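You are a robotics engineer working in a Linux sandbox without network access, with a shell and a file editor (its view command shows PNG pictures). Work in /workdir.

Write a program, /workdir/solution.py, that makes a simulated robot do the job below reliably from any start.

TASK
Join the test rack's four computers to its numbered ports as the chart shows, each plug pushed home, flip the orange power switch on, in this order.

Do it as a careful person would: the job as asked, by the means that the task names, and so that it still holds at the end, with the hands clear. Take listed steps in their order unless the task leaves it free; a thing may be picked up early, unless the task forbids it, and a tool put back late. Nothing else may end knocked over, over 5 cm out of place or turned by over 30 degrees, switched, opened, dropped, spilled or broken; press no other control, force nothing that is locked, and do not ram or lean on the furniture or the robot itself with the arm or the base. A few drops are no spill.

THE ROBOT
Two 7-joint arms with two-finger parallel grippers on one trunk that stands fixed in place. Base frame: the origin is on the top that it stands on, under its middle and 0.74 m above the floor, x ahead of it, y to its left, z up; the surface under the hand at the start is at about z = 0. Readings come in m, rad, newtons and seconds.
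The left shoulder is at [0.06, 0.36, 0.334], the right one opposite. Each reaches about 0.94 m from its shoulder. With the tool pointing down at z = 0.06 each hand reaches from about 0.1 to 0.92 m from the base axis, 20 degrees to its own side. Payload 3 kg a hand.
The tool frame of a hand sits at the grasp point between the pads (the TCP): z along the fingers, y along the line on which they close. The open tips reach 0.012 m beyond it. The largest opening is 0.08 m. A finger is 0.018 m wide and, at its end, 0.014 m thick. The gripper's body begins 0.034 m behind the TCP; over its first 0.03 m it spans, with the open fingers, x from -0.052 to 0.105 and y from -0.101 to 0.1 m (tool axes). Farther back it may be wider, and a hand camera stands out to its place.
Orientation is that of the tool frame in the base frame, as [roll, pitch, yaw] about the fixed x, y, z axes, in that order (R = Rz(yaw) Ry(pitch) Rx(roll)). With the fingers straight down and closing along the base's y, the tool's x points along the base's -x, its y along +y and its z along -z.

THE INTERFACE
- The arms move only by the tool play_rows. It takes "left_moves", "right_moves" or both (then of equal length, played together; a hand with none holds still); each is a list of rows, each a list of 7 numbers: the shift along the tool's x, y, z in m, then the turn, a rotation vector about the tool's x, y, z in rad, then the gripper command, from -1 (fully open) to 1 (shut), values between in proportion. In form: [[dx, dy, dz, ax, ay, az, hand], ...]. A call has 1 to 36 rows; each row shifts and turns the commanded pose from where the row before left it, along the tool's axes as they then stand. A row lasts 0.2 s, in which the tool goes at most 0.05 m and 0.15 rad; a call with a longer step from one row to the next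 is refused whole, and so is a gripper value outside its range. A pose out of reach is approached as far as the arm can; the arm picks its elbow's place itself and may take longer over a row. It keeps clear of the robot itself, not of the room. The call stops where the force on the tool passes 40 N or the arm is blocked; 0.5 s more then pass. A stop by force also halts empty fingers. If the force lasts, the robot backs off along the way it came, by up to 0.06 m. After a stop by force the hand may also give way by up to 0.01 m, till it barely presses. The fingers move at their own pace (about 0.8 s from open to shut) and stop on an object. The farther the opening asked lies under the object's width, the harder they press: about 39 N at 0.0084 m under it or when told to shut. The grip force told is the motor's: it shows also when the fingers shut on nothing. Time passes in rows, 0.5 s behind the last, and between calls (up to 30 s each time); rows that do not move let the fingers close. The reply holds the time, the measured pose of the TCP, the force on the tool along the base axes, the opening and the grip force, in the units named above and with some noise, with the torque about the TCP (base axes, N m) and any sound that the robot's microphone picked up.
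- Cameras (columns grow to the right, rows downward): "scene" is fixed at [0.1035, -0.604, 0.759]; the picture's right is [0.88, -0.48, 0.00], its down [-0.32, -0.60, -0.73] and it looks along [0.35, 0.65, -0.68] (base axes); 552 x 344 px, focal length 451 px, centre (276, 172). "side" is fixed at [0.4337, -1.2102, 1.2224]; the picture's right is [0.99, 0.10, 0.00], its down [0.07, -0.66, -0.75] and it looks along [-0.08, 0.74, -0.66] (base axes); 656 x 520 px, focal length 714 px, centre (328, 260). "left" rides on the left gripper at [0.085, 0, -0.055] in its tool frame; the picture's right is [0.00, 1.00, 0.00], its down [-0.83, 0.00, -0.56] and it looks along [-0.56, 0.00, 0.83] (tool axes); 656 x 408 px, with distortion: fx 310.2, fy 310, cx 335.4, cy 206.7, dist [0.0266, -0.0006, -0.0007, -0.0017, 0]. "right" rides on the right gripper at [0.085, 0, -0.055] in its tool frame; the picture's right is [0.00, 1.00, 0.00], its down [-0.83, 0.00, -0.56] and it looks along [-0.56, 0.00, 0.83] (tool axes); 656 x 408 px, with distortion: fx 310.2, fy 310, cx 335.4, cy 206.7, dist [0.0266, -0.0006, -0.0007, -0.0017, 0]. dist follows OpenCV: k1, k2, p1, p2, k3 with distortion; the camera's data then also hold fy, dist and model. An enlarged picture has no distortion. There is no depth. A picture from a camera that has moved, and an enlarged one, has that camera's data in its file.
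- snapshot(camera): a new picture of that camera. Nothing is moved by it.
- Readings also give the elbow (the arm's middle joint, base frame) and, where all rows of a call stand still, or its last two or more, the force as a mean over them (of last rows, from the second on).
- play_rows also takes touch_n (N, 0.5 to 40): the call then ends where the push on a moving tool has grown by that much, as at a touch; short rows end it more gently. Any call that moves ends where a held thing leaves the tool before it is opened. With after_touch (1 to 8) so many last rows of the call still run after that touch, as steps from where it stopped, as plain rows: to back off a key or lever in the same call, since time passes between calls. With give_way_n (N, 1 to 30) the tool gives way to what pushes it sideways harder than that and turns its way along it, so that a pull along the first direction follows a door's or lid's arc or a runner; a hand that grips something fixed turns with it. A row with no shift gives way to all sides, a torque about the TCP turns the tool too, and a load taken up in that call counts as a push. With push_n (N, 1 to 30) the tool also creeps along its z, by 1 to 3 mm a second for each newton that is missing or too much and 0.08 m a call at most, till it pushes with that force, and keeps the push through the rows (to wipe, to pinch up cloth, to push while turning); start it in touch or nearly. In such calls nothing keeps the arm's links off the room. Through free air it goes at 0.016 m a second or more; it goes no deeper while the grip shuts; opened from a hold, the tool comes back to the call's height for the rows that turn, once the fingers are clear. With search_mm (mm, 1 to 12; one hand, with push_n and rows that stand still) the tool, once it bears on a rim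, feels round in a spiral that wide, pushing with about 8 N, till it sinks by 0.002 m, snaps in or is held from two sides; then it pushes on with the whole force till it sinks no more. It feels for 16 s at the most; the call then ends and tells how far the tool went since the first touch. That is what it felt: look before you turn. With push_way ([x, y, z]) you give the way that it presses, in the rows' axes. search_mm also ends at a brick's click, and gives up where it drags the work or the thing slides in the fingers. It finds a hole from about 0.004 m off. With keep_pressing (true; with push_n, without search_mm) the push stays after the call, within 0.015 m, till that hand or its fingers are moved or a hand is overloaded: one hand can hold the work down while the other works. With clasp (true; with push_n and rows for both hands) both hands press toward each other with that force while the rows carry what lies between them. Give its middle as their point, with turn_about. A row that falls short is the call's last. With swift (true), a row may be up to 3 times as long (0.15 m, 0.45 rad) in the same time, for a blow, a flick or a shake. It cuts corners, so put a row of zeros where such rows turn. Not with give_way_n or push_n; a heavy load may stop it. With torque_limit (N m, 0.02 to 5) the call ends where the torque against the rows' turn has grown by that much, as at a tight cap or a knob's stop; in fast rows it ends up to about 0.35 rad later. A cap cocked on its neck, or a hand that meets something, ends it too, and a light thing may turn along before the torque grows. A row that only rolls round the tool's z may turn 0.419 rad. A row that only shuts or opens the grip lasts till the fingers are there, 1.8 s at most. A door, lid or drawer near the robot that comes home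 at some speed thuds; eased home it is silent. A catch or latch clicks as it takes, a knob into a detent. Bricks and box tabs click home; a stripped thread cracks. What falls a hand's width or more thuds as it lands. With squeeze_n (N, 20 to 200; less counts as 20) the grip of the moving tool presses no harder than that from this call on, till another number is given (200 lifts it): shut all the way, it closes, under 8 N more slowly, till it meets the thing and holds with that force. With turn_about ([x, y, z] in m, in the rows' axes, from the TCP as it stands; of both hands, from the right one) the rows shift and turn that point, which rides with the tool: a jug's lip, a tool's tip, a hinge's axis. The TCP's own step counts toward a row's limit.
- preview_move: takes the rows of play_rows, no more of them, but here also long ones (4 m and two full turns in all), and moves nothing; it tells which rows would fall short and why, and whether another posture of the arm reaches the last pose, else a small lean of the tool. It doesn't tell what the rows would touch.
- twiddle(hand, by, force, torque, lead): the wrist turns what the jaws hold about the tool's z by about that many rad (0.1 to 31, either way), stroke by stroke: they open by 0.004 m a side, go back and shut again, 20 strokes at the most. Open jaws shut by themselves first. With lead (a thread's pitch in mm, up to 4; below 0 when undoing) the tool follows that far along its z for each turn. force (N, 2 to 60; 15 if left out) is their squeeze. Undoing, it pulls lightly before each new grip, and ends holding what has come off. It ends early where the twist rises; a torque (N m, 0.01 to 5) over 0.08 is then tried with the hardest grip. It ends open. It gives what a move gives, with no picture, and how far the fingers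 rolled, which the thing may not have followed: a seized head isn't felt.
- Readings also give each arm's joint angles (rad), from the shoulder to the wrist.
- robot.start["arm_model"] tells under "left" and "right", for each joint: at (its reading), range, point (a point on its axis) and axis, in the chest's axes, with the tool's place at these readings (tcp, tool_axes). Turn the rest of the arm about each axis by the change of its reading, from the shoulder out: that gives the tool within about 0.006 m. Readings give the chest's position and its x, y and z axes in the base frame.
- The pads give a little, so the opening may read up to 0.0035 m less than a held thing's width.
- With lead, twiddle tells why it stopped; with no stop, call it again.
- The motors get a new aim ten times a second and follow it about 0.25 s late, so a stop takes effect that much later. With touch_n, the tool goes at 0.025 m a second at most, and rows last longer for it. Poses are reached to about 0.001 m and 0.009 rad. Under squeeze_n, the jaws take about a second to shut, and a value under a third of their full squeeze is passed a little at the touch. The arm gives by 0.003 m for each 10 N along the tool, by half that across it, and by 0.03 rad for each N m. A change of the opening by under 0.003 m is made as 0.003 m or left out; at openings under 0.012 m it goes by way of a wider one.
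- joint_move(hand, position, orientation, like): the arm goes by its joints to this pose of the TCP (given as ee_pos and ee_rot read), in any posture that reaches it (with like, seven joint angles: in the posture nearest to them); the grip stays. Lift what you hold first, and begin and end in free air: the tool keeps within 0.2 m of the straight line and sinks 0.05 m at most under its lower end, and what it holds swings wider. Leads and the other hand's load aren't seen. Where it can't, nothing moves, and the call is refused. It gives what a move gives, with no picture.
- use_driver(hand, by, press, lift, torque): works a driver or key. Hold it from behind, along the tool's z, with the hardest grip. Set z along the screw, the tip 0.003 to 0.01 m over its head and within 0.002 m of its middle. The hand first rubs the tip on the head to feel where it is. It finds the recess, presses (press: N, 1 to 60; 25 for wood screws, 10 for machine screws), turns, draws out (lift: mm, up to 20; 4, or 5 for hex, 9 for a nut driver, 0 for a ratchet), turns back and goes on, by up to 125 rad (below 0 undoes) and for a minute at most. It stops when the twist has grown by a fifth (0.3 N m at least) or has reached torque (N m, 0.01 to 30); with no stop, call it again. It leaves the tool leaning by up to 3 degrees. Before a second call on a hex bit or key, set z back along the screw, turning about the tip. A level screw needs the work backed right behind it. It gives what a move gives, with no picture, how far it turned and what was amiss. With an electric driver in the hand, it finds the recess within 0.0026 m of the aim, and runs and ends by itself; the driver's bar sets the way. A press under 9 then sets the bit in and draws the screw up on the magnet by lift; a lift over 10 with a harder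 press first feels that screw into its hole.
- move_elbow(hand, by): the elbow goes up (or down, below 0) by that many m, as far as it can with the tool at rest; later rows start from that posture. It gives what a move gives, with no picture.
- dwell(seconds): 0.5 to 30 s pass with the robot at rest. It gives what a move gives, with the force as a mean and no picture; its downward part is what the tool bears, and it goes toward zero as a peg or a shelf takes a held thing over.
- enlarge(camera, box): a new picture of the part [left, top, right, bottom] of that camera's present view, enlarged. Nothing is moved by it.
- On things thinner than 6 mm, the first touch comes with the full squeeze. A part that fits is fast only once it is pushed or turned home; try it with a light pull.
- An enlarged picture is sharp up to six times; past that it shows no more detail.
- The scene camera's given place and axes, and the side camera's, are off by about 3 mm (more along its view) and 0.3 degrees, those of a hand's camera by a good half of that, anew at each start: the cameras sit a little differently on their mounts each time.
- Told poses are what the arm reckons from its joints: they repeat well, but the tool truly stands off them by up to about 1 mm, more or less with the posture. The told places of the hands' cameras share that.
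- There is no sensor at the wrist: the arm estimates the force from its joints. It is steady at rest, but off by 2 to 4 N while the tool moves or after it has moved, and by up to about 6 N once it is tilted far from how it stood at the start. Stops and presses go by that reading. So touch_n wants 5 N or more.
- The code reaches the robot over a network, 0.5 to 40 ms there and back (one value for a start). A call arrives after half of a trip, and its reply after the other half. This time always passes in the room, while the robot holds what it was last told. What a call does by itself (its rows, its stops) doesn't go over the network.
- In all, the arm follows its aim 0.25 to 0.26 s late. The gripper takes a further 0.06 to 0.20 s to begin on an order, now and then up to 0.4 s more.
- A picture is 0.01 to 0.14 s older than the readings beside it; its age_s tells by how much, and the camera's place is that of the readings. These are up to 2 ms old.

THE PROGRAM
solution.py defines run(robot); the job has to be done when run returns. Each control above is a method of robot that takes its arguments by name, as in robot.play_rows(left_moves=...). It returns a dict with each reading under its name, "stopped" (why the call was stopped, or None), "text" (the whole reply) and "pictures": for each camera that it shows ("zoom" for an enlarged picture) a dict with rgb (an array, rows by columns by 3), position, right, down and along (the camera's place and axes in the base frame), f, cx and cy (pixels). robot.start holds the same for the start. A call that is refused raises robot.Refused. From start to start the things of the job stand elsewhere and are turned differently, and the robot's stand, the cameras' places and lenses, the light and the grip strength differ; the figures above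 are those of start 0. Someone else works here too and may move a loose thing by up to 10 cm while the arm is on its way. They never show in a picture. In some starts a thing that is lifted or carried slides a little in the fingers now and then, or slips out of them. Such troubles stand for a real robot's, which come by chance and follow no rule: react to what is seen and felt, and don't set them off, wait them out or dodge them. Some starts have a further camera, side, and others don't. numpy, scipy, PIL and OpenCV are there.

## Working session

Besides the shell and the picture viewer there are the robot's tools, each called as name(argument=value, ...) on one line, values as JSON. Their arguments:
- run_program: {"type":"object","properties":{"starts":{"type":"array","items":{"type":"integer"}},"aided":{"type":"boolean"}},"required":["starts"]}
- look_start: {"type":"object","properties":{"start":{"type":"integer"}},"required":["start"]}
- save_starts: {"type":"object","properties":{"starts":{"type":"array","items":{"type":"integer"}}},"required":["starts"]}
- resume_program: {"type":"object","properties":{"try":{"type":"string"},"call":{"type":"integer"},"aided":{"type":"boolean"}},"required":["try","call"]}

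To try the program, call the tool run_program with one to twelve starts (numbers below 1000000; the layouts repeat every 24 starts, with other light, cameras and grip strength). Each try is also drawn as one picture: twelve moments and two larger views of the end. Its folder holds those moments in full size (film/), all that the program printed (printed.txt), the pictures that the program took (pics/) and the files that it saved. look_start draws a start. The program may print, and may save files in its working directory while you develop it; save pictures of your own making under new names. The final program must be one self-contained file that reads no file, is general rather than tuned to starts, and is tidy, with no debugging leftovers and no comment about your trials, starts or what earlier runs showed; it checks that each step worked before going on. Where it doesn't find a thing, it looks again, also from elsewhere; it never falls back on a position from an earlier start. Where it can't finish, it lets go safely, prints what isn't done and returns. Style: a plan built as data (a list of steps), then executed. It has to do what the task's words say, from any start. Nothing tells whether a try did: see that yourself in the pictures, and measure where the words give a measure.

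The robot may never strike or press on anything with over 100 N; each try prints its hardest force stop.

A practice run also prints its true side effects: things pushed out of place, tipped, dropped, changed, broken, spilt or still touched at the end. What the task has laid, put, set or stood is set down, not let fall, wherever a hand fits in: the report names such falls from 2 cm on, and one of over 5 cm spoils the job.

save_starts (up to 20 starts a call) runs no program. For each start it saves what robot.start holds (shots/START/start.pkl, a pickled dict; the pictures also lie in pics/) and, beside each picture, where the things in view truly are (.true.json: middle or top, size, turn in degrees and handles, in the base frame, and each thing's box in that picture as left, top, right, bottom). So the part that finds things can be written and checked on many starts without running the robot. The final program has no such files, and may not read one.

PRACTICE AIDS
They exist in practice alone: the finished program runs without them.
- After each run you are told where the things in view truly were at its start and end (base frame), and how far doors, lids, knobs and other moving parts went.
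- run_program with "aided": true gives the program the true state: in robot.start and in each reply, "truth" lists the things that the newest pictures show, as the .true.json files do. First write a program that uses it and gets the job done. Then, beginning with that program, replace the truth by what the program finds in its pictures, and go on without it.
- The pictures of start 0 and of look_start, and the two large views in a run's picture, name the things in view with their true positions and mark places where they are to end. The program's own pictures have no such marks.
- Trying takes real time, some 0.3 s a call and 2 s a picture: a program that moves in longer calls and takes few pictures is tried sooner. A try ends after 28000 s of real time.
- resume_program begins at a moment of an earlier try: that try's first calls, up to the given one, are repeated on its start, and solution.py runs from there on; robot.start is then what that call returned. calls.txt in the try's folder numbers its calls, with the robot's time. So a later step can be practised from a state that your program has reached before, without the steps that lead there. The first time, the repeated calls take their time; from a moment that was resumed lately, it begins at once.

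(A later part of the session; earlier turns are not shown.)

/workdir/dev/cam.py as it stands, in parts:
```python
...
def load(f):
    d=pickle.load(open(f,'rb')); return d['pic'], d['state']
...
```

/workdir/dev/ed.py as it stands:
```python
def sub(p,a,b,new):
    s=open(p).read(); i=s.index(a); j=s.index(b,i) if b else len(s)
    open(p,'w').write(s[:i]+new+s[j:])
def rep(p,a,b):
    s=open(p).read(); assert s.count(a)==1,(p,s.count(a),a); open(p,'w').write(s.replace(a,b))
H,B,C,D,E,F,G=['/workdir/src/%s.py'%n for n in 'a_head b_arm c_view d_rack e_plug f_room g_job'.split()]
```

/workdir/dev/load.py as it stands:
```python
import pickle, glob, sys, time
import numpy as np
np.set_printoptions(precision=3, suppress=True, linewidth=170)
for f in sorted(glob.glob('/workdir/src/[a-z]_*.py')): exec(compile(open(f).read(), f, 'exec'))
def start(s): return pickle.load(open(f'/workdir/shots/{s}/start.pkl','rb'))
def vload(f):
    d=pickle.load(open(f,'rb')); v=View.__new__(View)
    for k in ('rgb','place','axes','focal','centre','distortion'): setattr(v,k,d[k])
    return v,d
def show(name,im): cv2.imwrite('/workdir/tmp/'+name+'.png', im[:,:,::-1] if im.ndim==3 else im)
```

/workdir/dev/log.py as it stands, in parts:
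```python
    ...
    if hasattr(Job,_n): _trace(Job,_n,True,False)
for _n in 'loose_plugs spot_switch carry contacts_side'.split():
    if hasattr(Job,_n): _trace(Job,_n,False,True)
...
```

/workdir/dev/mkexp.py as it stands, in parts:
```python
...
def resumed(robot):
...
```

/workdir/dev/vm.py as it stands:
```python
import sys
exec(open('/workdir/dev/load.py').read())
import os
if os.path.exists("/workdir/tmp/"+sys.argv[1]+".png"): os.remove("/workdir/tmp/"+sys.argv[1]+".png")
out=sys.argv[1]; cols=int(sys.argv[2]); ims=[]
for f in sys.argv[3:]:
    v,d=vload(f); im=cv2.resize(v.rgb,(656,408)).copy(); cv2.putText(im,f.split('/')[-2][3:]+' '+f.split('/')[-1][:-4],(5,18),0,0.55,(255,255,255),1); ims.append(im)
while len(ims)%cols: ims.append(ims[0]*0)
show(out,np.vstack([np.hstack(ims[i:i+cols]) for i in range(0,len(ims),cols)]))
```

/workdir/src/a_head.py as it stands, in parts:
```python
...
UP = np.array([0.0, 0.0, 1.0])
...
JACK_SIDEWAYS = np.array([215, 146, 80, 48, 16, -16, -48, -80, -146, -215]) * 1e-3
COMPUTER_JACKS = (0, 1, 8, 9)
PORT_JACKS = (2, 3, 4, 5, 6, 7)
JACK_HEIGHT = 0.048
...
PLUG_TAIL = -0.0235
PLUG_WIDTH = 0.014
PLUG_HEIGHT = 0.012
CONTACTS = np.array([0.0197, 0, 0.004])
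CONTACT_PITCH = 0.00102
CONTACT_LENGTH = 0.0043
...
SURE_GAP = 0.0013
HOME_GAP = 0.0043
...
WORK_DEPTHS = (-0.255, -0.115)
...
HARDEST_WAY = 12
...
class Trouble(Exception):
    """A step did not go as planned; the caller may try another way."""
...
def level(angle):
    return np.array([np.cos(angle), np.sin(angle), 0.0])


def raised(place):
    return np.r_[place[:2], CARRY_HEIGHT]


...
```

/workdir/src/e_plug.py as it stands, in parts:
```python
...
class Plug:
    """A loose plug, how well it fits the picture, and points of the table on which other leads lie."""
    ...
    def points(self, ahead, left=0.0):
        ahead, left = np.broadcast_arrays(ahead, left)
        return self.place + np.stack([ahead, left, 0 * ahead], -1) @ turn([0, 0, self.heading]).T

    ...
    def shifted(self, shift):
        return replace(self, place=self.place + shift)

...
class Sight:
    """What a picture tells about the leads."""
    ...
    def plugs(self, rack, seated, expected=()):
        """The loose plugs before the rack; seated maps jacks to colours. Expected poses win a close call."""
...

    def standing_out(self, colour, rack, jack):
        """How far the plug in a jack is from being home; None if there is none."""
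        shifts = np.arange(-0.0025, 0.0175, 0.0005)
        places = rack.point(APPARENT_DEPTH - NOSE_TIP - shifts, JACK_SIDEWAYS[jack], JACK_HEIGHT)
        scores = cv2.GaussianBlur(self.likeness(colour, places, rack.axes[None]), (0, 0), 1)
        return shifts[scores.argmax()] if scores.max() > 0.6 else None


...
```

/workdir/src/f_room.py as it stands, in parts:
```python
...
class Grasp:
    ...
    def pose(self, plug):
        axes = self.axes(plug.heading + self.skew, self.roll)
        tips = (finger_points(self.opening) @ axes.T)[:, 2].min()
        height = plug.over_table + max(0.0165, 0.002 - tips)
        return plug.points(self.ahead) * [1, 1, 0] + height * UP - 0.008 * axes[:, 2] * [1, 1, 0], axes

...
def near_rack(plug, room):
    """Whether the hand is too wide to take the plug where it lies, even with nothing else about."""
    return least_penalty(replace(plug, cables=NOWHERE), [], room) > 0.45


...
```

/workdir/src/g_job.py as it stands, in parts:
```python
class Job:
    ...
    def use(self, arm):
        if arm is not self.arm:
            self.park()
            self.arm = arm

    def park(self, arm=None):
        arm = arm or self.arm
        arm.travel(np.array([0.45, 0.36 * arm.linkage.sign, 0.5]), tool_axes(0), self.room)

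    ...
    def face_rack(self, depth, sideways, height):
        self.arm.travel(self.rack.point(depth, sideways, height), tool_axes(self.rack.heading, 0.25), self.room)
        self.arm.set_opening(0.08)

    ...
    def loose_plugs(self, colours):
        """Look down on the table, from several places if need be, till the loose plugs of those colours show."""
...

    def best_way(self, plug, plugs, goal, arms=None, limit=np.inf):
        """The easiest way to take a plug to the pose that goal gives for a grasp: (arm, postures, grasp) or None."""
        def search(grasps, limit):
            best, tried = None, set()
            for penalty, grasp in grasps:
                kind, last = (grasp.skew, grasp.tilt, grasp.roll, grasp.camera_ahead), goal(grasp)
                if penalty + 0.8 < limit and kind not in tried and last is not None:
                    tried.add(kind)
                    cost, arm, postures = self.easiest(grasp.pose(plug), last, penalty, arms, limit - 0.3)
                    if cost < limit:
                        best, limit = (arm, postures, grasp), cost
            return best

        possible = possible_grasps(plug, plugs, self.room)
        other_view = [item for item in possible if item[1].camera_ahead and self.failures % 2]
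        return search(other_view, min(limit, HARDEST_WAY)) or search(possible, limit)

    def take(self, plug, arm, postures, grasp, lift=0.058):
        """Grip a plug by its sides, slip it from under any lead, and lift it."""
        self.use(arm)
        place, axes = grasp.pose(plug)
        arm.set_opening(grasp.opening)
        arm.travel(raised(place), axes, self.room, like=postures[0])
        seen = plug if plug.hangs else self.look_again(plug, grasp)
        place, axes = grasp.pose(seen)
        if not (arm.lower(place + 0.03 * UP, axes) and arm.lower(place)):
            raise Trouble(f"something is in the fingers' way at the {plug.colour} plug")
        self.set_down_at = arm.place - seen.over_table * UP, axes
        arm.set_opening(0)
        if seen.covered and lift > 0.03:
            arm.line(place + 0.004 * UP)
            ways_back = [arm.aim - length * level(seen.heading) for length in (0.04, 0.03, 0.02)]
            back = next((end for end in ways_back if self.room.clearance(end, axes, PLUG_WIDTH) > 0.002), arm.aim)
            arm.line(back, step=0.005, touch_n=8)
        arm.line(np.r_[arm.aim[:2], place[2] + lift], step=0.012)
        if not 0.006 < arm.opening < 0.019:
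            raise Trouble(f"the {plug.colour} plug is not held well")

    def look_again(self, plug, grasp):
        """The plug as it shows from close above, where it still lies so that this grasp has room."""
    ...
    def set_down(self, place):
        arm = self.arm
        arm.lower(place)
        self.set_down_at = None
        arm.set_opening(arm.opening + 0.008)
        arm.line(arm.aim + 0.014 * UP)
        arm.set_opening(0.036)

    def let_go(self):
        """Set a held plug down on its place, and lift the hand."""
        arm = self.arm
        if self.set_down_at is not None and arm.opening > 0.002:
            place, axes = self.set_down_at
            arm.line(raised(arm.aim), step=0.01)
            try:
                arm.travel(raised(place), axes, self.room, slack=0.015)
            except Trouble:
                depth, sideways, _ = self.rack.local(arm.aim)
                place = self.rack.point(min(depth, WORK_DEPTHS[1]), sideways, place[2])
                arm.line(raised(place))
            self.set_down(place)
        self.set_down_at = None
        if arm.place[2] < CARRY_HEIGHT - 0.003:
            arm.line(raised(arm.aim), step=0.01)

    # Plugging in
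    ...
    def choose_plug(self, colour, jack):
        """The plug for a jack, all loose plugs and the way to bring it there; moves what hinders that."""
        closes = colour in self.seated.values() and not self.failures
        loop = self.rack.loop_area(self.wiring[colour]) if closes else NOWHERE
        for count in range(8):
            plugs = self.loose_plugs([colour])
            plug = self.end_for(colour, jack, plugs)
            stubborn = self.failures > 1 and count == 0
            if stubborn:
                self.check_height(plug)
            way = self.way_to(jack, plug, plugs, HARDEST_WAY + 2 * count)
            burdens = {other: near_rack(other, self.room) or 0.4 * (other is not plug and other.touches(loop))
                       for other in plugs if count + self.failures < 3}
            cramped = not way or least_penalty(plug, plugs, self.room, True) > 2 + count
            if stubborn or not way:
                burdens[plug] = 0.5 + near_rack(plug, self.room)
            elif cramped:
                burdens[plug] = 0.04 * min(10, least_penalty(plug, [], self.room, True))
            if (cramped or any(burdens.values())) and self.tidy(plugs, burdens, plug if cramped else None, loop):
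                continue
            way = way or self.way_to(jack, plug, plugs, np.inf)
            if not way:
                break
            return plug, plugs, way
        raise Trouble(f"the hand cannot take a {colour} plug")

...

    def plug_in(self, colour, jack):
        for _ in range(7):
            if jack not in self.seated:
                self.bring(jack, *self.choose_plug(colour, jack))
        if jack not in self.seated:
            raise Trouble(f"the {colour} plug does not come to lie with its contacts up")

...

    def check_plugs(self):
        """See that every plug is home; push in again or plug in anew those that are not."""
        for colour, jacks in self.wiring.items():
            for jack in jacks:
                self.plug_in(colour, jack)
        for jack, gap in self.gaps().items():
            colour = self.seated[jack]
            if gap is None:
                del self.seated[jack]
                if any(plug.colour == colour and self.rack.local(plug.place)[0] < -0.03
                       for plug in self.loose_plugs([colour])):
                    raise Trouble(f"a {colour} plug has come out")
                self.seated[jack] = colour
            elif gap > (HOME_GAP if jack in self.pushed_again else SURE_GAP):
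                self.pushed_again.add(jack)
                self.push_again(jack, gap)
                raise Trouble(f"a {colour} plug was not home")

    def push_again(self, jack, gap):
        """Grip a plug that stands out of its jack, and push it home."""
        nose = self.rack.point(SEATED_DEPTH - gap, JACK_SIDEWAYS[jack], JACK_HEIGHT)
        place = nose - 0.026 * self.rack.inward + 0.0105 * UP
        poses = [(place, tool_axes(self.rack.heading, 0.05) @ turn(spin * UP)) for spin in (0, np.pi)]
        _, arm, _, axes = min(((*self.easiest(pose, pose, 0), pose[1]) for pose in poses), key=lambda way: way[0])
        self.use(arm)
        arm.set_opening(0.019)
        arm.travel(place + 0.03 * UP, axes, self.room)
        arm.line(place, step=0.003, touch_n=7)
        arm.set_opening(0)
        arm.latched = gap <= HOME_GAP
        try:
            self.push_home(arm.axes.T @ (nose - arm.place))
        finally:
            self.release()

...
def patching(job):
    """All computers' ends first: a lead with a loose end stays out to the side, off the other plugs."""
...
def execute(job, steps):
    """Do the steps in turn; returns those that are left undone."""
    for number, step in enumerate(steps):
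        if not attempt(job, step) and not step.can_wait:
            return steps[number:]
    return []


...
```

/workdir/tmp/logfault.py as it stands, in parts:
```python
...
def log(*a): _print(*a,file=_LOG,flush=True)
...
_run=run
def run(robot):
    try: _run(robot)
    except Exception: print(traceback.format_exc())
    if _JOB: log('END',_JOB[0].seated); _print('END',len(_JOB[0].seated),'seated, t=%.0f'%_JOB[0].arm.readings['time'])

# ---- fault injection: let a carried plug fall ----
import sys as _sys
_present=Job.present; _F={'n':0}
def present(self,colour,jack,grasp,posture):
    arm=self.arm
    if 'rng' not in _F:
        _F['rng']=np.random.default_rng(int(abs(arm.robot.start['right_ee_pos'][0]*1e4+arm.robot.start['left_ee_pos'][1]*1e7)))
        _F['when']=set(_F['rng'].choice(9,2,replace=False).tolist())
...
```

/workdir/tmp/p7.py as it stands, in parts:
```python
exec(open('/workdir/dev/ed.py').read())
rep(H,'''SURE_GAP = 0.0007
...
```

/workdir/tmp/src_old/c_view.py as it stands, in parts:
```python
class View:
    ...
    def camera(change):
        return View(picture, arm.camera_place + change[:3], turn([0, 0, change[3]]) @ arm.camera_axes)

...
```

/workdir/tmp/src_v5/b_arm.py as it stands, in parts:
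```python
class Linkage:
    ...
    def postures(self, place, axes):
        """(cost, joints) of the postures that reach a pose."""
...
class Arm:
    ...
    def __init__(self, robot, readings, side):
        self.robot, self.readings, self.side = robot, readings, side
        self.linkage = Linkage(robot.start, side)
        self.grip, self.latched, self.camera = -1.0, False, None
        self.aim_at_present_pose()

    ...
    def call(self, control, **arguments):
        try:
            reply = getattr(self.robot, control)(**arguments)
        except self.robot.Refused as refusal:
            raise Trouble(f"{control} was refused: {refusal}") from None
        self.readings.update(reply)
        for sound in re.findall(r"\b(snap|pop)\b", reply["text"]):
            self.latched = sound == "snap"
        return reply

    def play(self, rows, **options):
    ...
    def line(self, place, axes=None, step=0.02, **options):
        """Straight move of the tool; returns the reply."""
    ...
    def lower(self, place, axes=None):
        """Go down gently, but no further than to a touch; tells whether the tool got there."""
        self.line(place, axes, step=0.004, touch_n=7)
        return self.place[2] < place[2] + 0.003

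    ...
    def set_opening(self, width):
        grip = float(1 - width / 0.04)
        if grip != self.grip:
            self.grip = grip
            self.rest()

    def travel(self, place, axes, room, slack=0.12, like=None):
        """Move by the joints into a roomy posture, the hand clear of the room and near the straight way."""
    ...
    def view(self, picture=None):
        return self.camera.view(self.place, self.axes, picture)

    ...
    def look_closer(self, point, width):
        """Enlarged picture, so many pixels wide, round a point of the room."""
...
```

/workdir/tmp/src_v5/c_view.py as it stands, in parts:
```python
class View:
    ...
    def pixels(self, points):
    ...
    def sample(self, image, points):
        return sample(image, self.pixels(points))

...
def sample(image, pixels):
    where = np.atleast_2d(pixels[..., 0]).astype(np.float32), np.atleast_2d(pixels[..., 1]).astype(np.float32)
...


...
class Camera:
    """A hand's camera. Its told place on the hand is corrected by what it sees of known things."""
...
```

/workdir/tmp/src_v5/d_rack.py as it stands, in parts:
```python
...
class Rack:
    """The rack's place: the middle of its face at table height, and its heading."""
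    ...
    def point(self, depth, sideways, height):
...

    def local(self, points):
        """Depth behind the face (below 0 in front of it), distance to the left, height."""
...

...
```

```bash
cd /workdir && sed -n '851,1030p' runs/045_start132/log.txt | cut -c1-250 | grep -v "^< standing" | awk '/PIC/{print $1,$2,$(NF-1),$NF; next}{print}'
```

```text
!! check the plugs: a yellow plug has come out
> check_plugs
> plug_in yellow 1
  1110 r joint 284.7 65.0 269.7 F 1 1 -0 w80.1 [2.5, 0.2, -1.6, 2.2, 0.6, 1.3, 0.6] 
PIC v100_look_down y(310,268,8|165,95) y(281,283,7|30,88)
< loose_plugs [y(281,284|121|0.96)]
> take y(281,284|121|0.96) right [. .] G(sk0.0 t0.05 r0.00 a-3 o25 REV)
  1113 r play_ 284.9 65.1 269.8 F 1 1 -0 w24.7  
  1116 r joint 283.5 173.4 201.5 F 2 -1 -1 w24.7 [1.5, 0.4, -0.3, 1.9, -0.2, 1.2, -1.4] 
  1118 r joint 283.5 226.3 168.0 F 1 -0 -1 w24.7 [0.9, 0.5, 0.3, 1.9, -0.5, 0.9, -2.4] 
  1120 r joint 282.9 280.7 74.0 F -1 -0 -1 w24.7 [0.5, 1.0, 0.9, 1.7, -0.9, 0.9, -3.5] 
PIC v101_look_again y(310,268,8|165,95) y(281,283,7|30,88)
  1122 r play_ 283.1 279.6 46.0 F 1 0 0 w24.7  
  1125 r play_ 282.2 280.2 17.1 F 0 1 1 w24.7  
  1126 r play_ 282.6 279.8 17.1 F 0 2 0 w11.2  
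  1126 r play_ 282.9 279.6 21.1 F 0 1 -2 w11.2  
  1128 r play_ 301.2 243.8 20.8 F 0 2 -0 w11.2  
  1130 r play_ 300.9 244.3 75.1 F 0 0 -3 w11.2  
  1130 r play_ 300.9 244.2 74.7 F 0 1 -2 w11.2  
  1132 r joint 291.0 101.7 73.9 F 1 3 -2 w11.2 [0.1, 0.7, 0.9, 2.3, -0.9, 0.6, -3.5] 
  1136 r play_ 290.8 102.0 21.1 F 1 0 2 w11.2  TOUCH
  1137 r play_ 290.4 101.2 20.5 F 0 0 0 w19.2  
  1138 r play_ 291.4 101.2 34.7 F -1 1 -1 w19.4  
  1139 r play_ 290.9 101.5 34.5 F -0 0 -2 w36.2  
  1140 r play_ 290.5 101.5 72.7 F -0 2 -1 w36.4  
  1147 r joint 285.1 65.5 269.8 F 1 -0 -2 w36.4 [-0.4, 0.1, 1.4, 2.2, 0.3, 1.2, 0.8] 
  1148 r play_ 285.1 65.4 269.7 F 1 -0 -2 w80.1  
PIC v102_look_down y(342,230,10|-138,88) y(258,169,24|37,4)
< loose_plugs [y(343,232|39|0.97)]
  1153 r joint 397.1 109.0 125.6 F 2 1 -0 w80.1 [0.8, 0.4, 0.1, 2.3, -0.9, 0.1, -2.1] 
PIC v103_contacts_side y(342,230,10|-138,88) y(258,169,24|37,4)
< shows_gold False
< contacts_side 1
> turn_over y(343,232|39|0.97) [0.2898 0.1053 0.    ] 1
> take y(343,232|39|0.97) left [. .] G(sk-0.2 t0.25 r0.00 a-3 o29 REV)
  1157 r joint 410.3 -8.7 264.1 F 1 1 -2 w80.1 [0.7, -0.2, 0.1, 2.5, -0.3, 0.6, -0.2] 
  1160 r joint 423.0 -125.9 342.2 F 1 2 -2 w80.1 [0.3, -0.5, 0.2, 2.6, 0.3, 0.9, 1.5] 
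  1162 r joint 449.8 -360.4 500.0 F -1 1 -0 w80.1 [0.0, -0.5, 0.0, 2.2, 0.0, 1.5, 0.0] 
  1164 l play_ 450.1 360.0 499.2 F -0 -0 -1 w28.9  
  1166 l joint 394.4 294.4 316.6 F -1 -0 1 w28.9 [0.5, -0.7, -0.2, 2.7, -0.4, 1.1, -0.8] 
  1168 l joint 366.9 261.5 225.6 F -1 1 1 w28.9 [0.6, -0.6, -0.3, 2.9, -0.5, 0.8, -1.2] 
  1170 l joint 339.0 229.0 73.8 F -0 -1 0 w28.9 [1.9, 0.3, -1.0, 3.0, 1.1, -0.0, -2.8] 
PIC v104_look_again y(342,230,10|-138,88) y(258,169,24|37,4)
  1172 l play_ 337.1 226.3 46.6 F -1 0 1 w28.9  
  1174 l play_ 336.9 226.2 17.2 F -2 -1 2 w28.9  
  1176 l play_ 336.9 226.4 16.9 F -2 -1 2 w17.2  
  1177 l play_ 337.1 226.9 74.1 F -1 -1 -0 w17.2  
  1179 l joint 290.4 105.4 74.0 F -2 0 0 w17.0 [2.1, 0.2, -0.9, 2.9, 0.6, -0.1, -2.5] 
  1181 l play_ 289.7 105.0 72.2 F 0 -1 1 w17.0  
  1183 l play_ 289.4 104.8 104.3 F -0 -2 -0 w17.0  
  1184 l play_ 289.9 105.1 131.2 F 0 -2 -1 w17.0  
  1186 l play_ 289.8 104.7 98.9 F -1 -0 1 w17.0  
  1188 l play_ 290.0 105.3 59.9 F -1 -1 2 w17.0  
  1189 l play_ 289.8 105.4 44.7 F -1 -1 2 w17.0  
  1190 l play_ 289.8 105.5 44.6 F -1 -1 1 w39.9  
  1191 l play_ 284.8 93.8 90.1 F -2 0 -1 w39.9  
  1193 l play_ 284.5 94.1 110.3 F -0 -0 -1 w39.9  
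  1198 l joint 284.7 65.4 269.8 F -2 -0 -0 w39.9 [0.8, -0.3, -0.0, 2.5, 0.3, 1.2, 0.6] 
  1199 l play_ 284.8 65.3 269.8 F -2 -0 -0 w80.1  
PIC v105_look_down y(356,112,24|163,21) y(252,180,24|47,16)
< loose_plugs [y(358,129|100|0.73)]
< next_move M(0.22 y(358,129|100|0.73) -> y(285,97|127|0.73) stroke)
  1202 l joint 450.0 360.9 500.5 F -1 -1 -1 w80.1 [-0.0, -0.5, -0.0, 2.2, 0.0, 1.5, -0.0] 
> draw_back S([372. 146.  22.]->[291. 130.  18.] top0) .
  1203 r play_ 449.9 -360.0 500.0 F 0 2 -2 w0.0  
  1206 r joint 400.4 -109.0 317.3 F 0 -1 -0 w0.0 [0.9, -0.3, -0.1, 2.5, -0.4, 1.1, 0.9] 
  1208 r joint 351.4 142.1 74.1 F 2 0 -0 w0.0 [1.5, 0.5, -0.4, 2.2, -0.9, 0.2, 1.8] 
  1210 r play_ 371.6 145.3 35.8 F 0 1 1 w0.0  
  1212 r play_ 371.2 146.1 22.1 F 0 3 0 w0.0  
  1216 r play_ 291.8 129.8 18.4 F 4 2 0 w0.0  
  1216 r play_ 294.6 129.5 21.7 F -1 0 -3 w0.0  
  1217 r play_ 294.6 130.2 74.0 F 1 -0 -2 w0.0  
  1220 r joint 284.5 65.2 270.3 F 1 2 -2 w0.0 [-0.5, 0.1, 1.4, 2.2, 0.3, 1.2, 0.8] 
  1222 r play_ 284.4 65.2 270.3 F 1 2 -2 w79.7  
PIC v106_look_down y(333,106,21|175,41) y(240,206,11|-18,81)
< loose_plugs [y(240,213|-41|0.93)]
> take y(240,213|-41|0.93) right [. .] G(sk0.0 t0.05 r0.00 a-3 o25 REV)
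  1224 r play_ 284.5 65.2 270.2 F 1 2 -2 w25.0  
  1226 r joint 236.8 214.8 74.1 F 1 -0 -1 w25.0 [0.7, 0.7, 0.6, 2.0, -0.6, 0.7, -0.7] 
PIC v107_look_again y(333,106,21|175,41) y(240,206,11|-18,81)
  1228 r play_ 235.9 210.7 47.1 F -1 1 -1 w25.0  
  1230 r play_ 235.6 210.4 17.5 F -0 0 0 w25.0  
  1231 r play_ 235.7 210.5 17.5 F -0 1 0 w3.2  
  1233 r play_ 235.7 210.9 75.1 F 1 0 -2 w3.1  
!! check the plugs: the yellow plug is not held well
  1234 r play_ 235.8 210.9 74.8 F 1 0 -2 w3.1  
  1234 r joint 235.2 210.1 73.5 F 1 2 -2 w3.1 [0.7, 0.6, 0.6, 2.0, -0.6, 0.7, -0.7] 
  1238 r play_ 235.6 210.4 17.4 F 1 0 1 w3.2  
  1239 r play_ 235.7 210.4 17.4 F 1 0 1 w11.2  
  1239 r play_ 235.7 209.9 30.2 F 0 1 -2 w11.2  
  1240 r play_ 235.6 210.1 30.7 F 1 2 -2 w36.0  
  1242 r play_ 235.6 210.5 73.3 F -0 -0 -2 w36.0  
> check_plugs
> plug_in yellow 1
  1245 r joint 284.9 265.3 270.7 F 1 0 -2 w36.0 [0.6, 0.6, 0.7, 1.5, 0.0, 1.3, 1.2] 
  1246 r play_ 284.9 265.2 270.2 F 0 0 -2 w80.1  
PIC v108_look_down y(314,124,24|114,11) y(277,309,271|85,110)
< loose_plugs [y(400,421|-143|0.86)]
  1249 r joint 284.8 65.5 270.0 F 0 1 -2 w80.1 [-0.4, 0.1, 1.4, 2.2, 0.3, 1.2, 0.8] 
PIC v109_look_down y(306,116,8|80,90) y(277,109,270|86,110)
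  1251 r joint 284.8 265.5 269.3 F 1 0 -1 w80.1 [0.6, 0.6, 0.7, 1.5, 0.0, 1.3, 1.2] 
PIC v110_look_down y(301,133,22|78,37) y(277,309,270|85,110)
< next_move None
!! check the plugs: the hand cannot take a yellow plug
> check_plugs
> plug_in yellow 1
  1254 r joint 235.3 164.9 269.8 F -1 2 -2 w80.1 [0.6, 0.2, 0.6, 2.0, 0.3, 1.2, 1.0] 
PIC v111_look_down y(301,133,22|78,37) y(227,208,270|86,111)
< loose_plugs [y(385,376|81|0.88)]
  1257 r joint 284.3 65.2 269.8 F 0 1 -1 w80.1 [-0.4, 0.0, 1.4, 2.2, 0.3, 1.2, 0.8] 
PIC v112_look_down y(301,133,22|78,37) y(276,109,270|86,111)
  1259 r joint 284.2 265.5 269.8 F -0 0 -2 w80.1 [0.6, 0.6, 0.7, 1.5, 0.0, 1.3, 1.2] 
PIC v113_look_down y(301,133,22|79,37) y(276,309,270|87,111)
< next_move M(0.71 y(385,376|81|0.88) -> y(272,354|121|0.88) stroke)
> draw_back S([376. 317.  16.]->[273. 317.  14.] top1) .
  1262 r play_ 284.8 265.1 270.2 F 1 1 -1 w2.4  
  1266 r joint 356.6 316.5 73.5 F 1 -1 -0 w3.2 [1.1, 0.9, 0.2, 1.5, -0.9, 0.8, -1.3] 
  1269 r play_ 375.4 316.5 30.2 F -0 1 -0 w3.4  
  1271 r play_ 375.4 317.3 18.0 F 0 -0 4 w3.4  
  1275 r play_ 274.2 316.9 16.1 F 4 1 4 w3.6  
  1276 r play_ 276.4 316.3 17.9 F 1 0 -1 w3.6  
  1277 r play_ 277.0 316.7 74.1 F 1 0 -1 w3.6  
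  1282 r joint 234.7 165.7 269.9 F 0 1 -2 w3.6 [0.6, 0.2, 0.5, 2.0, 0.3, 1.2, 1.0] 
  1283 r play_ 234.7 165.7 269.7 F 0 1 -2 w80.1  
PIC v114_look_down y(304,92,15|88,68) y(227,208,269|90,112)
< loose_plugs [y(390,370|84|0.88)]
< next_move None
!! check the plugs: the hand cannot take a yellow plug
> check_plugs
> plug_in yellow 1
  1285 r joint 355.3 165.1 270.4 F 0 0 -3 w80.1 [0.3, 0.5, 0.8, 1.7, 0.0, 1.3, 1.0] 
PIC v115_look_down y(348,207,270|90,113) y(300,101,17|43,57)
< loose_plugs [y(300,100|34|0.88)]
  1287 r joint 284.9 65.6 270.4 F -0 2 -1 w80.1 [-0.4, 0.0, 1.4, 2.2, 0.3, 1.2, 0.8] 
PIC v116_look_down y(293,104,6|4,90) y(277,108,270|90,112)
  1290 r joint 285.0 265.3 270.3 F -1 -0 -2 w80.1 [0.6, 0.6, 0.7, 1.5, 0.0, 1.3, 1.2] 
PIC v117_look_down y(295,121,15|26,68) y(277,307,270|89,113)
< next_move M(0.14 y(300,100|34|0.88) -> y(246,151|60|0.88) stroke)
> draw_back S([314.  83.  20.]->[259. 140.  18.] top0) .
  1293 r play_ 284.9 265.3 269.9 F -1 -0 -2 w3.7  
  1296 r joint 300.6 97.8 74.2 F 2 1 -1 w3.7 [0.6, 0.5, 0.5, 2.3, -0.6, 0.6, -0.8] 
  1299 r play_ 313.8 84.3 34.4 F 1 1 -0 w3.7  
  1301 r play_ 314.0 83.0 25.1 F 0 -1 1 w3.7  TOUCH
!! check the plugs: something is in the fingers' way
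  1302 r play_ 313.7 83.4 73.7 F 1 1 -3 w3.7  
> check_plugs
> plug_in yellow 1
  1305 r joint 315.1 165.7 269.9 F 0 -0 -2 w3.7 [0.2, 0.5, 1.0, 1.8, -0.0, 1.2, 1.1] 
  1307 r play_ 315.1 165.8 269.7 F 0 -0 -2 w80.1  
PIC v118_look_down y(308,208,269|90,113) y(295,89,10|-18,85)
< loose_plugs [y(295,88|-20|0.99)]
  1308 r joint 284.8 65.5 270.2 F 0 0 -0 w80.1 [-0.5, 0.1, 1.4, 2.2, 0.3, 1.2, 0.8] 
PIC v119_look_down y(291,85,6|-25,90) y(277,108,270|89,113)
  1311 r joint 284.6 265.8 270.0 F 0 1 -1 w80.1 [0.6, 0.6, 0.7, 1.5, 0.0, 1.3, 1.2] 
PIC v120_look_down y(299,120,13|11,73) y(277,308,270|90,113)
< next_move M(0.15 y(295,88|-20|0.99) -> y(299,103|-15|0.99) carry)
> take y(295,88|-20|0.99) right [. .] G(sk0.0 t0.05 r0.00 a-3 o21 REV)
  1314 r play_ 284.8 265.5 269.8 F 0 1 -1 w21.1  
  1318 r joint 292.0 88.6 73.9 F 0 1 -1 w21.1 [0.8, 0.4, 0.2, 2.4, -0.3, 0.4, -1.4] 
PIC v121_look_again y(299,120,13|11,73) y(294,75,71|-115,92)
!! check the plugs: the yellow plug does not lie as it was seen
  1320 r joint 370.8 -136.1 316.5 F 1 0 -2 w21.1 [0.5, -0.4, 0.2, 2.5, -0.1, 1.2, -0.7] 
  1323 r joint 449.8 -359.6 500.1 F 2 1 -2 w21.1 [0.0, -0.5, -0.0, 2.2, -0.0, 1.5, 0.0] 
!! Not done: check the plugs; switch on
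END {9: 'green', 8: 'blue', 0: 'red', 2: 'yellow', 7: 'blue', 4: 'green', 6: 'red'}
```

```bash
cd /workdir && grep -n -A14 "INJECT drop blue" runs/045_start123/log.txt | tail -16 | cut -c1-220; ls runs/045_start123/*.pkl | tail -22; python dev/vm.py m 2 runs/045_start132/v046_look_again.pkl runs/045_start132/v107_look_again.pkl $(ls runs/045_start123/*look_down.pkl | tail -5 | head -4)
```

```text
--
299:!! INJECT drop blue 1.0
300-  396 r play_ 352.6 -15.5 74.4 F 0 1 1 w30.2  
301-  397 r play_ 352.6 -15.5 74.4 F 0 1 1 w0.0  
302-  398 r joint 352.6 -15.5 74.4 F 0 1 1 w0.0 [1.1, 0.3, -0.2, 2.6, 0.0, 0.3, 0.9] 
303-  399 r play_ 352.6 -15.0 59.1 F 1 1 2 w0.0  
304-  400 r play_ 352.5 -15.1 59.3 F 1 1 2 w0.0  
305-!! plug the blue lead into its port: the blue plug has slipped out of the fingers
306-  400 r play_ 352.7 -15.6 74.3 F -0 -0 1 w0.0  
307-> plug_in blue 7
308-  402 r joint 284.7 -35.3 269.6 F 0 1 1 w0.0 [1.0, -0.2, -0.1, 2.5, 0.3, 1.2, 0.7] 
309-  404 r play_ 284.7 -35.2 269.8 F 0 1 2 w80.1  
310-  PIC v037_look_down b(404,-81,48|0,89) b(395,-52,6|35,90) g(405,-151,48|0,89) g(173,-97,6|97,90) r(405,281,48|0,90) r(176,117,6|-93,90) y(404,145,48|0,89) y(404,211,48|0,89)
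311-< loose_plugs [b(396,-53|33|0.98) r(177,117|-94|0.94) g(173,-97|98|0.95)]
312-< next_move None
313-!! plug the blue lead into its port: the hand cannot take a blue plug
runs/045_start123/v049_look_down.pkl
runs/045_start123/v050_look_down.pkl
runs/045_start123/v051_look_down.pkl
runs/045_start123/v052_look_again.pkl
runs/045_start123/v053_present.pkl
runs/045_start123/v054_look_down.pkl
runs/045_start123/v055_look_again.pkl
runs/045_start123/v056_present.pkl
runs/045_start123/v057_look_down.pkl
runs/045_start123/v058_look_down.pkl
runs/045_start123/v059_look_down.pkl
runs/045_start123/v060_look_down.pkl
runs/045_start123/v061_look_down.pkl
runs/045_start123/v062_look_down.pkl
runs/045_start123/v063_look_down.pkl
runs/045_start123/v064_look_down.pkl
runs/045_start123/v065_look_down.pkl
runs/045_start123/v066_look_down.pkl
runs/045_start123/v067_look_down.pkl
runs/045_start123/v068_look_down.pkl
runs/045_start123/v069_look_down.pkl
runs/045_start123/v070_look_down.pkl
```

View /workdir/tmp/m.png

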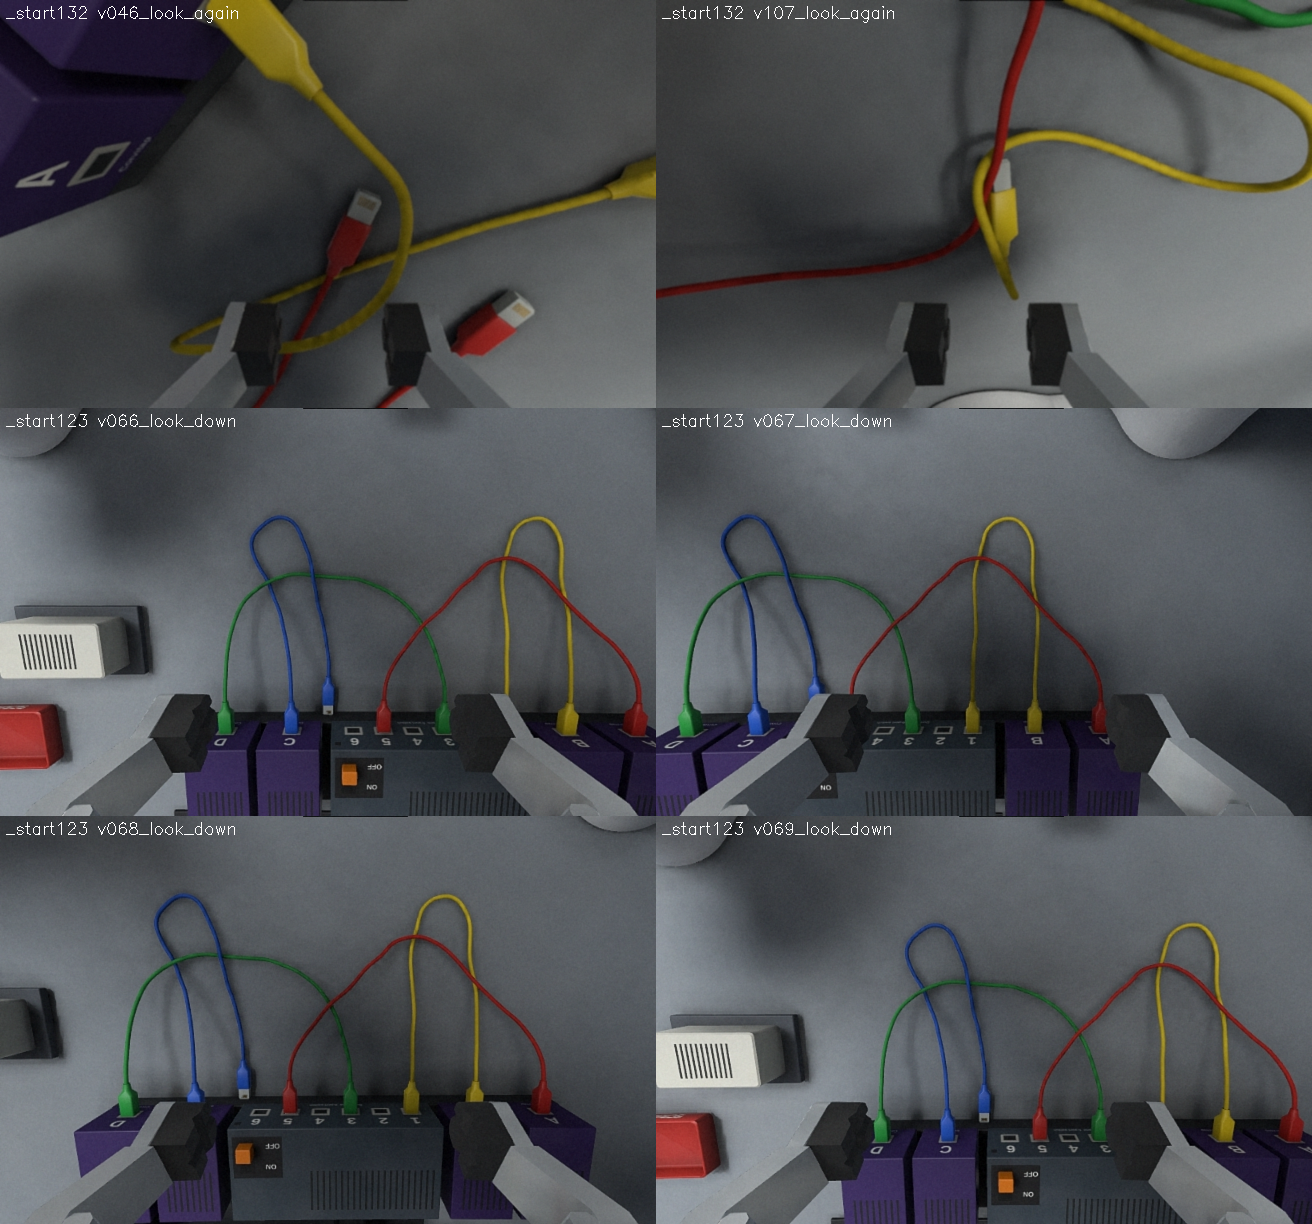

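```bash
cd /workdir && cat > tmp/p8.py <<'EOF'
exec(open('/workdir/dev/ed.py').read())
rep(H,'''PLUG_HEIGHT = 0.012
''','''PLUG_HEIGHT = 0.012
CABLE_RADIUS = 0.0025
''')
rep(B,'''        self.grip, self.latched, self.camera = -1.0, False, None
''','''        self.grip, self.camera = -1.0, None
        self.latched = self.heard_pop = False
''')
rep(B,'''            self.latched = sound == "snap"
''','''            self.latched = sound == "snap"
            self.heard_pop |= sound == "pop"
''')
rep(E,'''    def standing_out(self, colour, rack, jack):''','''    def along_cable(self, plug):
        """Places and headings of a plug's cable on the table, as far as it can be followed."""
        place, heading = np.r_[plug.points(PLUG_TAIL)[:2], CABLE_RADIUS], plug.heading
        for _ in range(14):
            headings = heading + np.linspace(-0.7, 0.7, 29)
            ways = place - np.linspace(0.004, 0.02, 9)[:, None, None] * [level(angle) for angle in headings]
            scores = self.view.sample(self.colours[plug.colour], ways).mean(0)
            if scores.max() < 0.4:
                return
            heading = np.average(headings, weights=scores > 0.9 * scores.max())
            place = place - 0.01 * level(heading)
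            yield Plug(plug.colour, place, heading)

    def standing_out(self, colour, rack, jack):''')
rep(G,'''    def best_way(self, plug, plugs, goal, arms=None, limit=np.inf):''','''    def tow(self, plug, plugs):
        """Pinch a plug's cable, and draw the plug away from the rack by it; tells whether an arm can."""
        distance = self.rack.local(plug.place)[0] - WORK_DEPTHS[1] + 0.01
        for hold in self.sight.along_cable(plug) if distance > 0.02 else ():
            goal = hold.shifted(0.004 * UP - distance * self.rack.inward)
            way = self.best_way(hold, plugs, lambda grasp: grasp.pose(goal), limit=HARDEST_WAY / 2)
            if way:
                self.reach_over(hold, *way)
                self.close_on(hold, way[2])
                self.arm.line(way[2].pose(goal)[0], step=0.005, touch_n=8)
                self.set_down(self.arm.aim)
                return True
        return False

    def best_way(self, plug, plugs, goal, arms=None, limit=np.inf):''')
sub(G,'''    def take(self, plug, arm, postures, grasp, lift=0.058):''','''        if seen.covered and lift > 0.03:''','''    def reach_over(self, plug, arm, postures, grasp):
        self.use(arm)
        place, axes = grasp.pose(plug)
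        arm.set_opening(grasp.opening)
        arm.travel(raised(place), axes, self.room, like=postures[0])

    def close_on(self, plug, grasp):
        arm, (place, axes) = self.arm, grasp.pose(plug)
        if not (arm.lower(place + 0.03 * UP, axes) and arm.lower(place)):
            raise Trouble(f"something is in the fingers' way at the {plug.colour} plug")
        self.set_down_at = arm.place - max(0, plug.over_table) * UP, axes
        arm.set_opening(0)

    def take(self, plug, arm, postures, grasp, lift=0.058):
        """Grip a plug by its sides, slip it from under any lead, and lift it."""
        self.reach_over(plug, arm, postures, grasp)
        seen = plug if plug.hangs else self.look_again(plug, grasp)
        self.close_on(seen, grasp)
        place, axes = grasp.pose(seen)
''')
rep(G,'''        """Set a held plug down on its place, and lift the hand."""
''','''        """Set a held plug down on its place, or open fingers that lost it and may hook a lead; lift the hand."""
''')
rep(G,'''            self.set_down(place)
        self.set_down_at = None
''','''            self.set_down(place)
        elif self.set_down_at is not None:
            arm.set_opening(0.018)
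        self.set_down_at = None
''')
rep(G,'''            burdens = {other: near_rack(other, self.room) or 0.4''','''            if not way and self.failures and count == 0 and self.tow(plug, plugs):
                continue
            burdens = {other: near_rack(other, self.room) or 0.4''')
rep(G,'''    def plug_in(self, colour, jack):
''','''    def plug_in(self, colour, jack):
        if any(arm.heard_pop for arm in self.arms):
            self.review_jacks()
''')
sub(G,'''    def check_plugs(self):''','''    def push_again(self, jack, gap):''','''    def review_jacks(self):
        """Count as empty the jacks whose plugs have come out and lie loose; returns the gaps of all plugs that show."""
        gaps = self.gaps()
        for jack in [jack for jack, gap in gaps.items() if gap is None]:
            colour = self.seated.pop(jack)
            loose = sum(plug.colour == colour for plug in self.loose_plugs([colour]))
            if loose < 2 - list(self.seated.values()).count(colour):
                self.seated[jack] = colour
        for arm in self.arms:
            arm.heard_pop = False
        return {jack: gap for jack, gap in gaps.items() if gap is not None}

    def check_plugs(self):
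        """See that every plug is home; push in again or plug in anew those that are not."""
        for colour, jacks in self.wiring.items():
            for jack in jacks:
                self.plug_in(colour, jack)
        gaps = self.review_jacks()
        if len(self.seated) < 2 * len(self.wiring):
            raise Trouble("a plug has come out")
        for jack, gap in gaps.items():
            if gap > (HOME_GAP if jack in self.pushed_again else SURE_GAP):
                self.pushed_again.add(jack)
                self.push_again(jack, gap)
                raise Trouble(f"a {self.seated[jack]} plug was not home")

''')
EOF
python tmp/p8.py; sed -n '/def gaps/,/def push_again/p' src/g_job.py; grep -n "standing_out" runs/045_start132/log.txt | head -30
```

```text
    def gaps(self):
        """For each filled jack, how far its plug is from being home; None where it does not show."""
        arm, rack, gaps = self.arm, self.rack, dict.fromkeys(self.seated)
        for depth, sideways, height in ((-0.11, 0, 0.19), (-0.06, 0.08, 0.2), (-0.06, -0.08, 0.2)):
            self.face_rack(depth, sideways, height)
            for jacks in (COMPUTER_JACKS[:2], PORT_JACKS, COMPUTER_JACKS[2:]):
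                doubtful = [jack for jack in jacks if jack in gaps and (gaps[jack] is None or gaps[jack] > HOME_GAP)]
                if doubtful:
                    middle = rack.point(-0.015, JACK_SIDEWAYS[list(jacks)].mean(), JACK_HEIGHT)
                    sight = Sight(arm.look_closer(middle, 240))
                    seen = {jack: sight.standing_out(self.seated[jack], rack, jack) for jack in doubtful}
                    gaps.update({jack: gap for jack, gap in seen.items() if gap is not None})
            if all(gap is not None and gap <= HOME_GAP for gap in gaps.values()):
                break
        return gaps

    def review_jacks(self):
        """Count as empty the jacks whose plugs have come out and lie loose; returns the gaps of all plugs that show."""
        gaps = self.gaps()
        for jack in [jack for jack, gap in gaps.items() if gap is None]:
            colour = self.seated.pop(jack)
            loose = sum(plug.colour == colour for plug in self.loose_plugs([colour]))
            if loose < 2 - list(self.seated.values()).count(colour):
                self.seated[jack] = colour
        for arm in self.arms:
            arm.heard_pop = False
        return {jack: gap for jack, gap in gaps.items() if gap is not None}

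    def check_plugs(self):
        """See that every plug is home; push in again or plug in anew those that are not."""
        for colour, jacks in self.wiring.items():
            for jack in jacks:
                self.plug_in(colour, jack)
        gaps = self.review_jacks()
        if len(self.seated) < 2 * len(self.wiring):
            raise Trouble("a plug has come out")
        for jack, gap in gaps.items():
            if gap > (HOME_GAP if jack in self.pushed_again else SURE_GAP):
                self.pushed_again.add(jack)
                self.push_again(jack, gap)
                raise Trouble(f"a {self.seated[jack]} plug was not home")

    def push_again(self, jack, gap):
828:< standing_out 0.0015
829:< standing_out None
831:< standing_out None
832:< standing_out 0.0005
833:< standing_out 0.0000
834:< standing_out 0.0010
836:< standing_out 0.0015
837:< standing_out 0.0010
840:< standing_out None
842:< standing_out None
845:< standing_out None
847:< standing_out None
```

```bash
cd /workdir && cat > tmp/p9.py <<'EOF'
exec(open('/workdir/dev/ed.py').read())
sub(G,'''    def gaps(self):''','''    def check_plugs(self):''','''    def review_jacks(self):
        """See how far each plug is from being home; a jack counts as empty again if no picture shows its plug."""
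        arm, rack, gaps = self.arm, self.rack, {}
        for depth, sideways, height in ((-0.11, 0, 0.19), (-0.06, 0.08, 0.2), (-0.06, -0.08, 0.2)):
            self.face_rack(depth, sideways, height)
            for jacks in (COMPUTER_JACKS[:2], PORT_JACKS, COMPUTER_JACKS[2:]):
                doubtful = [jack for jack in jacks if jack in self.seated and gaps.get(jack, np.inf) > HOME_GAP]
                if doubtful:
                    middle = rack.point(-0.015, JACK_SIDEWAYS[list(jacks)].mean(), JACK_HEIGHT)
                    sight = Sight(arm.look_closer(middle, 240))
                    seen = {jack: sight.standing_out(self.seated[jack], rack, jack) for jack in doubtful}
                    gaps.update({jack: gap for jack, gap in seen.items() if gap is not None})
            if all(gaps.get(jack, np.inf) <= HOME_GAP for jack in self.seated):
                break
        self.seated = {jack: self.seated[jack] for jack in gaps}
        for arm in self.arms:
            arm.heard_pop = False
        return gaps

''')
EOF
python tmp/p9.py
sed -i 's/spot_switch carry contacts_side/spot_switch carry contacts_side tow review_jacks/' dev/log.py
cat > tmp/t_cable.py <<'EOF'
exec(open('/workdir/dev/load.py').read())
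ims=[]
for f in ['runs/045_start123/v037_look_down.pkl','runs/045_start123/v066_look_down.pkl','runs/045_start132/v008_look_down.pkl','runs/045_start132/v045_look_down.pkl']:
    v,d=vload(f); rack=Rack(*d['rack']); s=Sight(v); im=v.rgb.copy()
    for p in s.plugs(rack,d['seated']):
        for h in s.along_cable(p):
            cv2.circle(im,tuple(int(x) for x in v.pixels(h.place).round()),2,(255,255,255),-1)
    ims.append(im)
show('m',np.vstack([np.hstack(ims[:2]),np.hstack(ims[2:])]))
EOF
python tmp/t_cable.py
```

```text
(no output)
```

View /workdir/tmp/m.png

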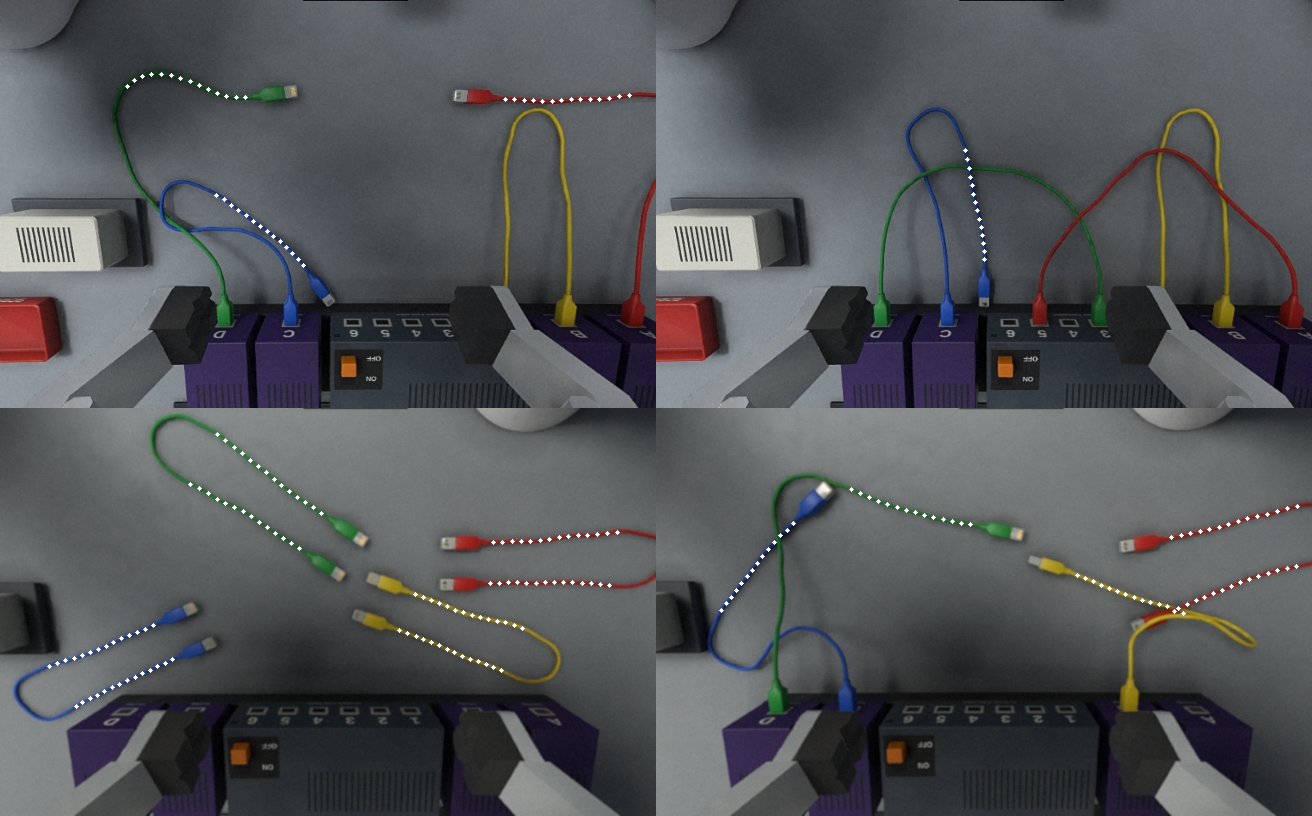

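save_starts(starts=[123,132])

```text
shots/123: start.pkl, pics/000_scene.true.json, pics/000_right.true.json, pics/000_left.true.json, pics/000_side.true.json
shots/132: start.pkl, pics/000_scene.true.json, pics/000_right.true.json, pics/000_left.true.json, pics/000_side.true.json
```

```bash
cd /workdir && python - <<'EOF'
exec(open('/workdir/dev/ed.py').read())
rep(E,'''            yield Plug(plug.colour, place, heading)
''','''            hold = Plug(plug.colour, place, heading)
            yield replace(hold, cables=plug.cables[hold.distance(plug.cables, 0.03) > 0])
''')
EOF
cat > dev/mkres.py <<'EOF'
"""mkres.py run_folder pkl_prefix [first_step_index] : resume experiment with the job's state of that picture"""
import pickle,sys,glob,os
f=glob.glob(f'/workdir/runs/{sys.argv[1]}/{sys.argv[2]}*.pkl')[0]; d=pickle.load(open(f,'rb'))
ch={}
for g in sorted(glob.glob(f'/workdir/runs/{sys.argv[1]}/v*.pkl')):
    e=pickle.load(open(g,'rb')); ch[e['side']]=e['change'].tolist()
open('/workdir/tmp/e_res.py','w').write(f'''def run(robot):
    job=resumed(robot); job.arm=job.arms[{int(d['side']=='left')}]
    for a in job.arms:
        a.camera=Camera(a.robot.start['pictures'][a.side],np.array(a.robot.start[a.side+'_ee_pos']),Rotation.from_euler('xyz',a.robot.start[a.side+'_ee_rot']).as_matrix(),0.08)
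        a.camera.change=np.array({ch}.get(a.side,a.camera.change))
    job.rack=Rack(np.array({d['rack'][0].tolist()}),{float(d['rack'][1])})
    job.wiring={{'yellow':(1,2),'blue':(8,7),'green':(9,4),'red':(0,6)}}
    job.seated={d['seated']}
    {sys.argv[4] if len(sys.argv)>4 else 'pass'}
    log(execute(job,patching(job)[{sys.argv[3] if len(sys.argv)>3 else 3}:]))
    job.park(); _print('END',len(job.seated),'t=%.0f'%job.arm.readings['time'])
''')
os.system(f'python /workdir/dev/mkexp.py /workdir/tmp/e_res.py {sys.argv[1].split("start")[1]}')
EOF
python dev/mkres.py 045_start123 v037; awk '$2>398 && $2<403' runs/045_start123/calls.txt;  awk '$2>540 && $2<548' runs/045_start132/calls.txt
```

```text
237 398.8 s play_rows
238 399.5 s play_rows
239 400.4 s play_rows
240 402.4 s joint_move
310 541.1 s play_rows
311 542.2 s play_rows
312 543.8 s play_rows
313 546.9 s joint_move
```

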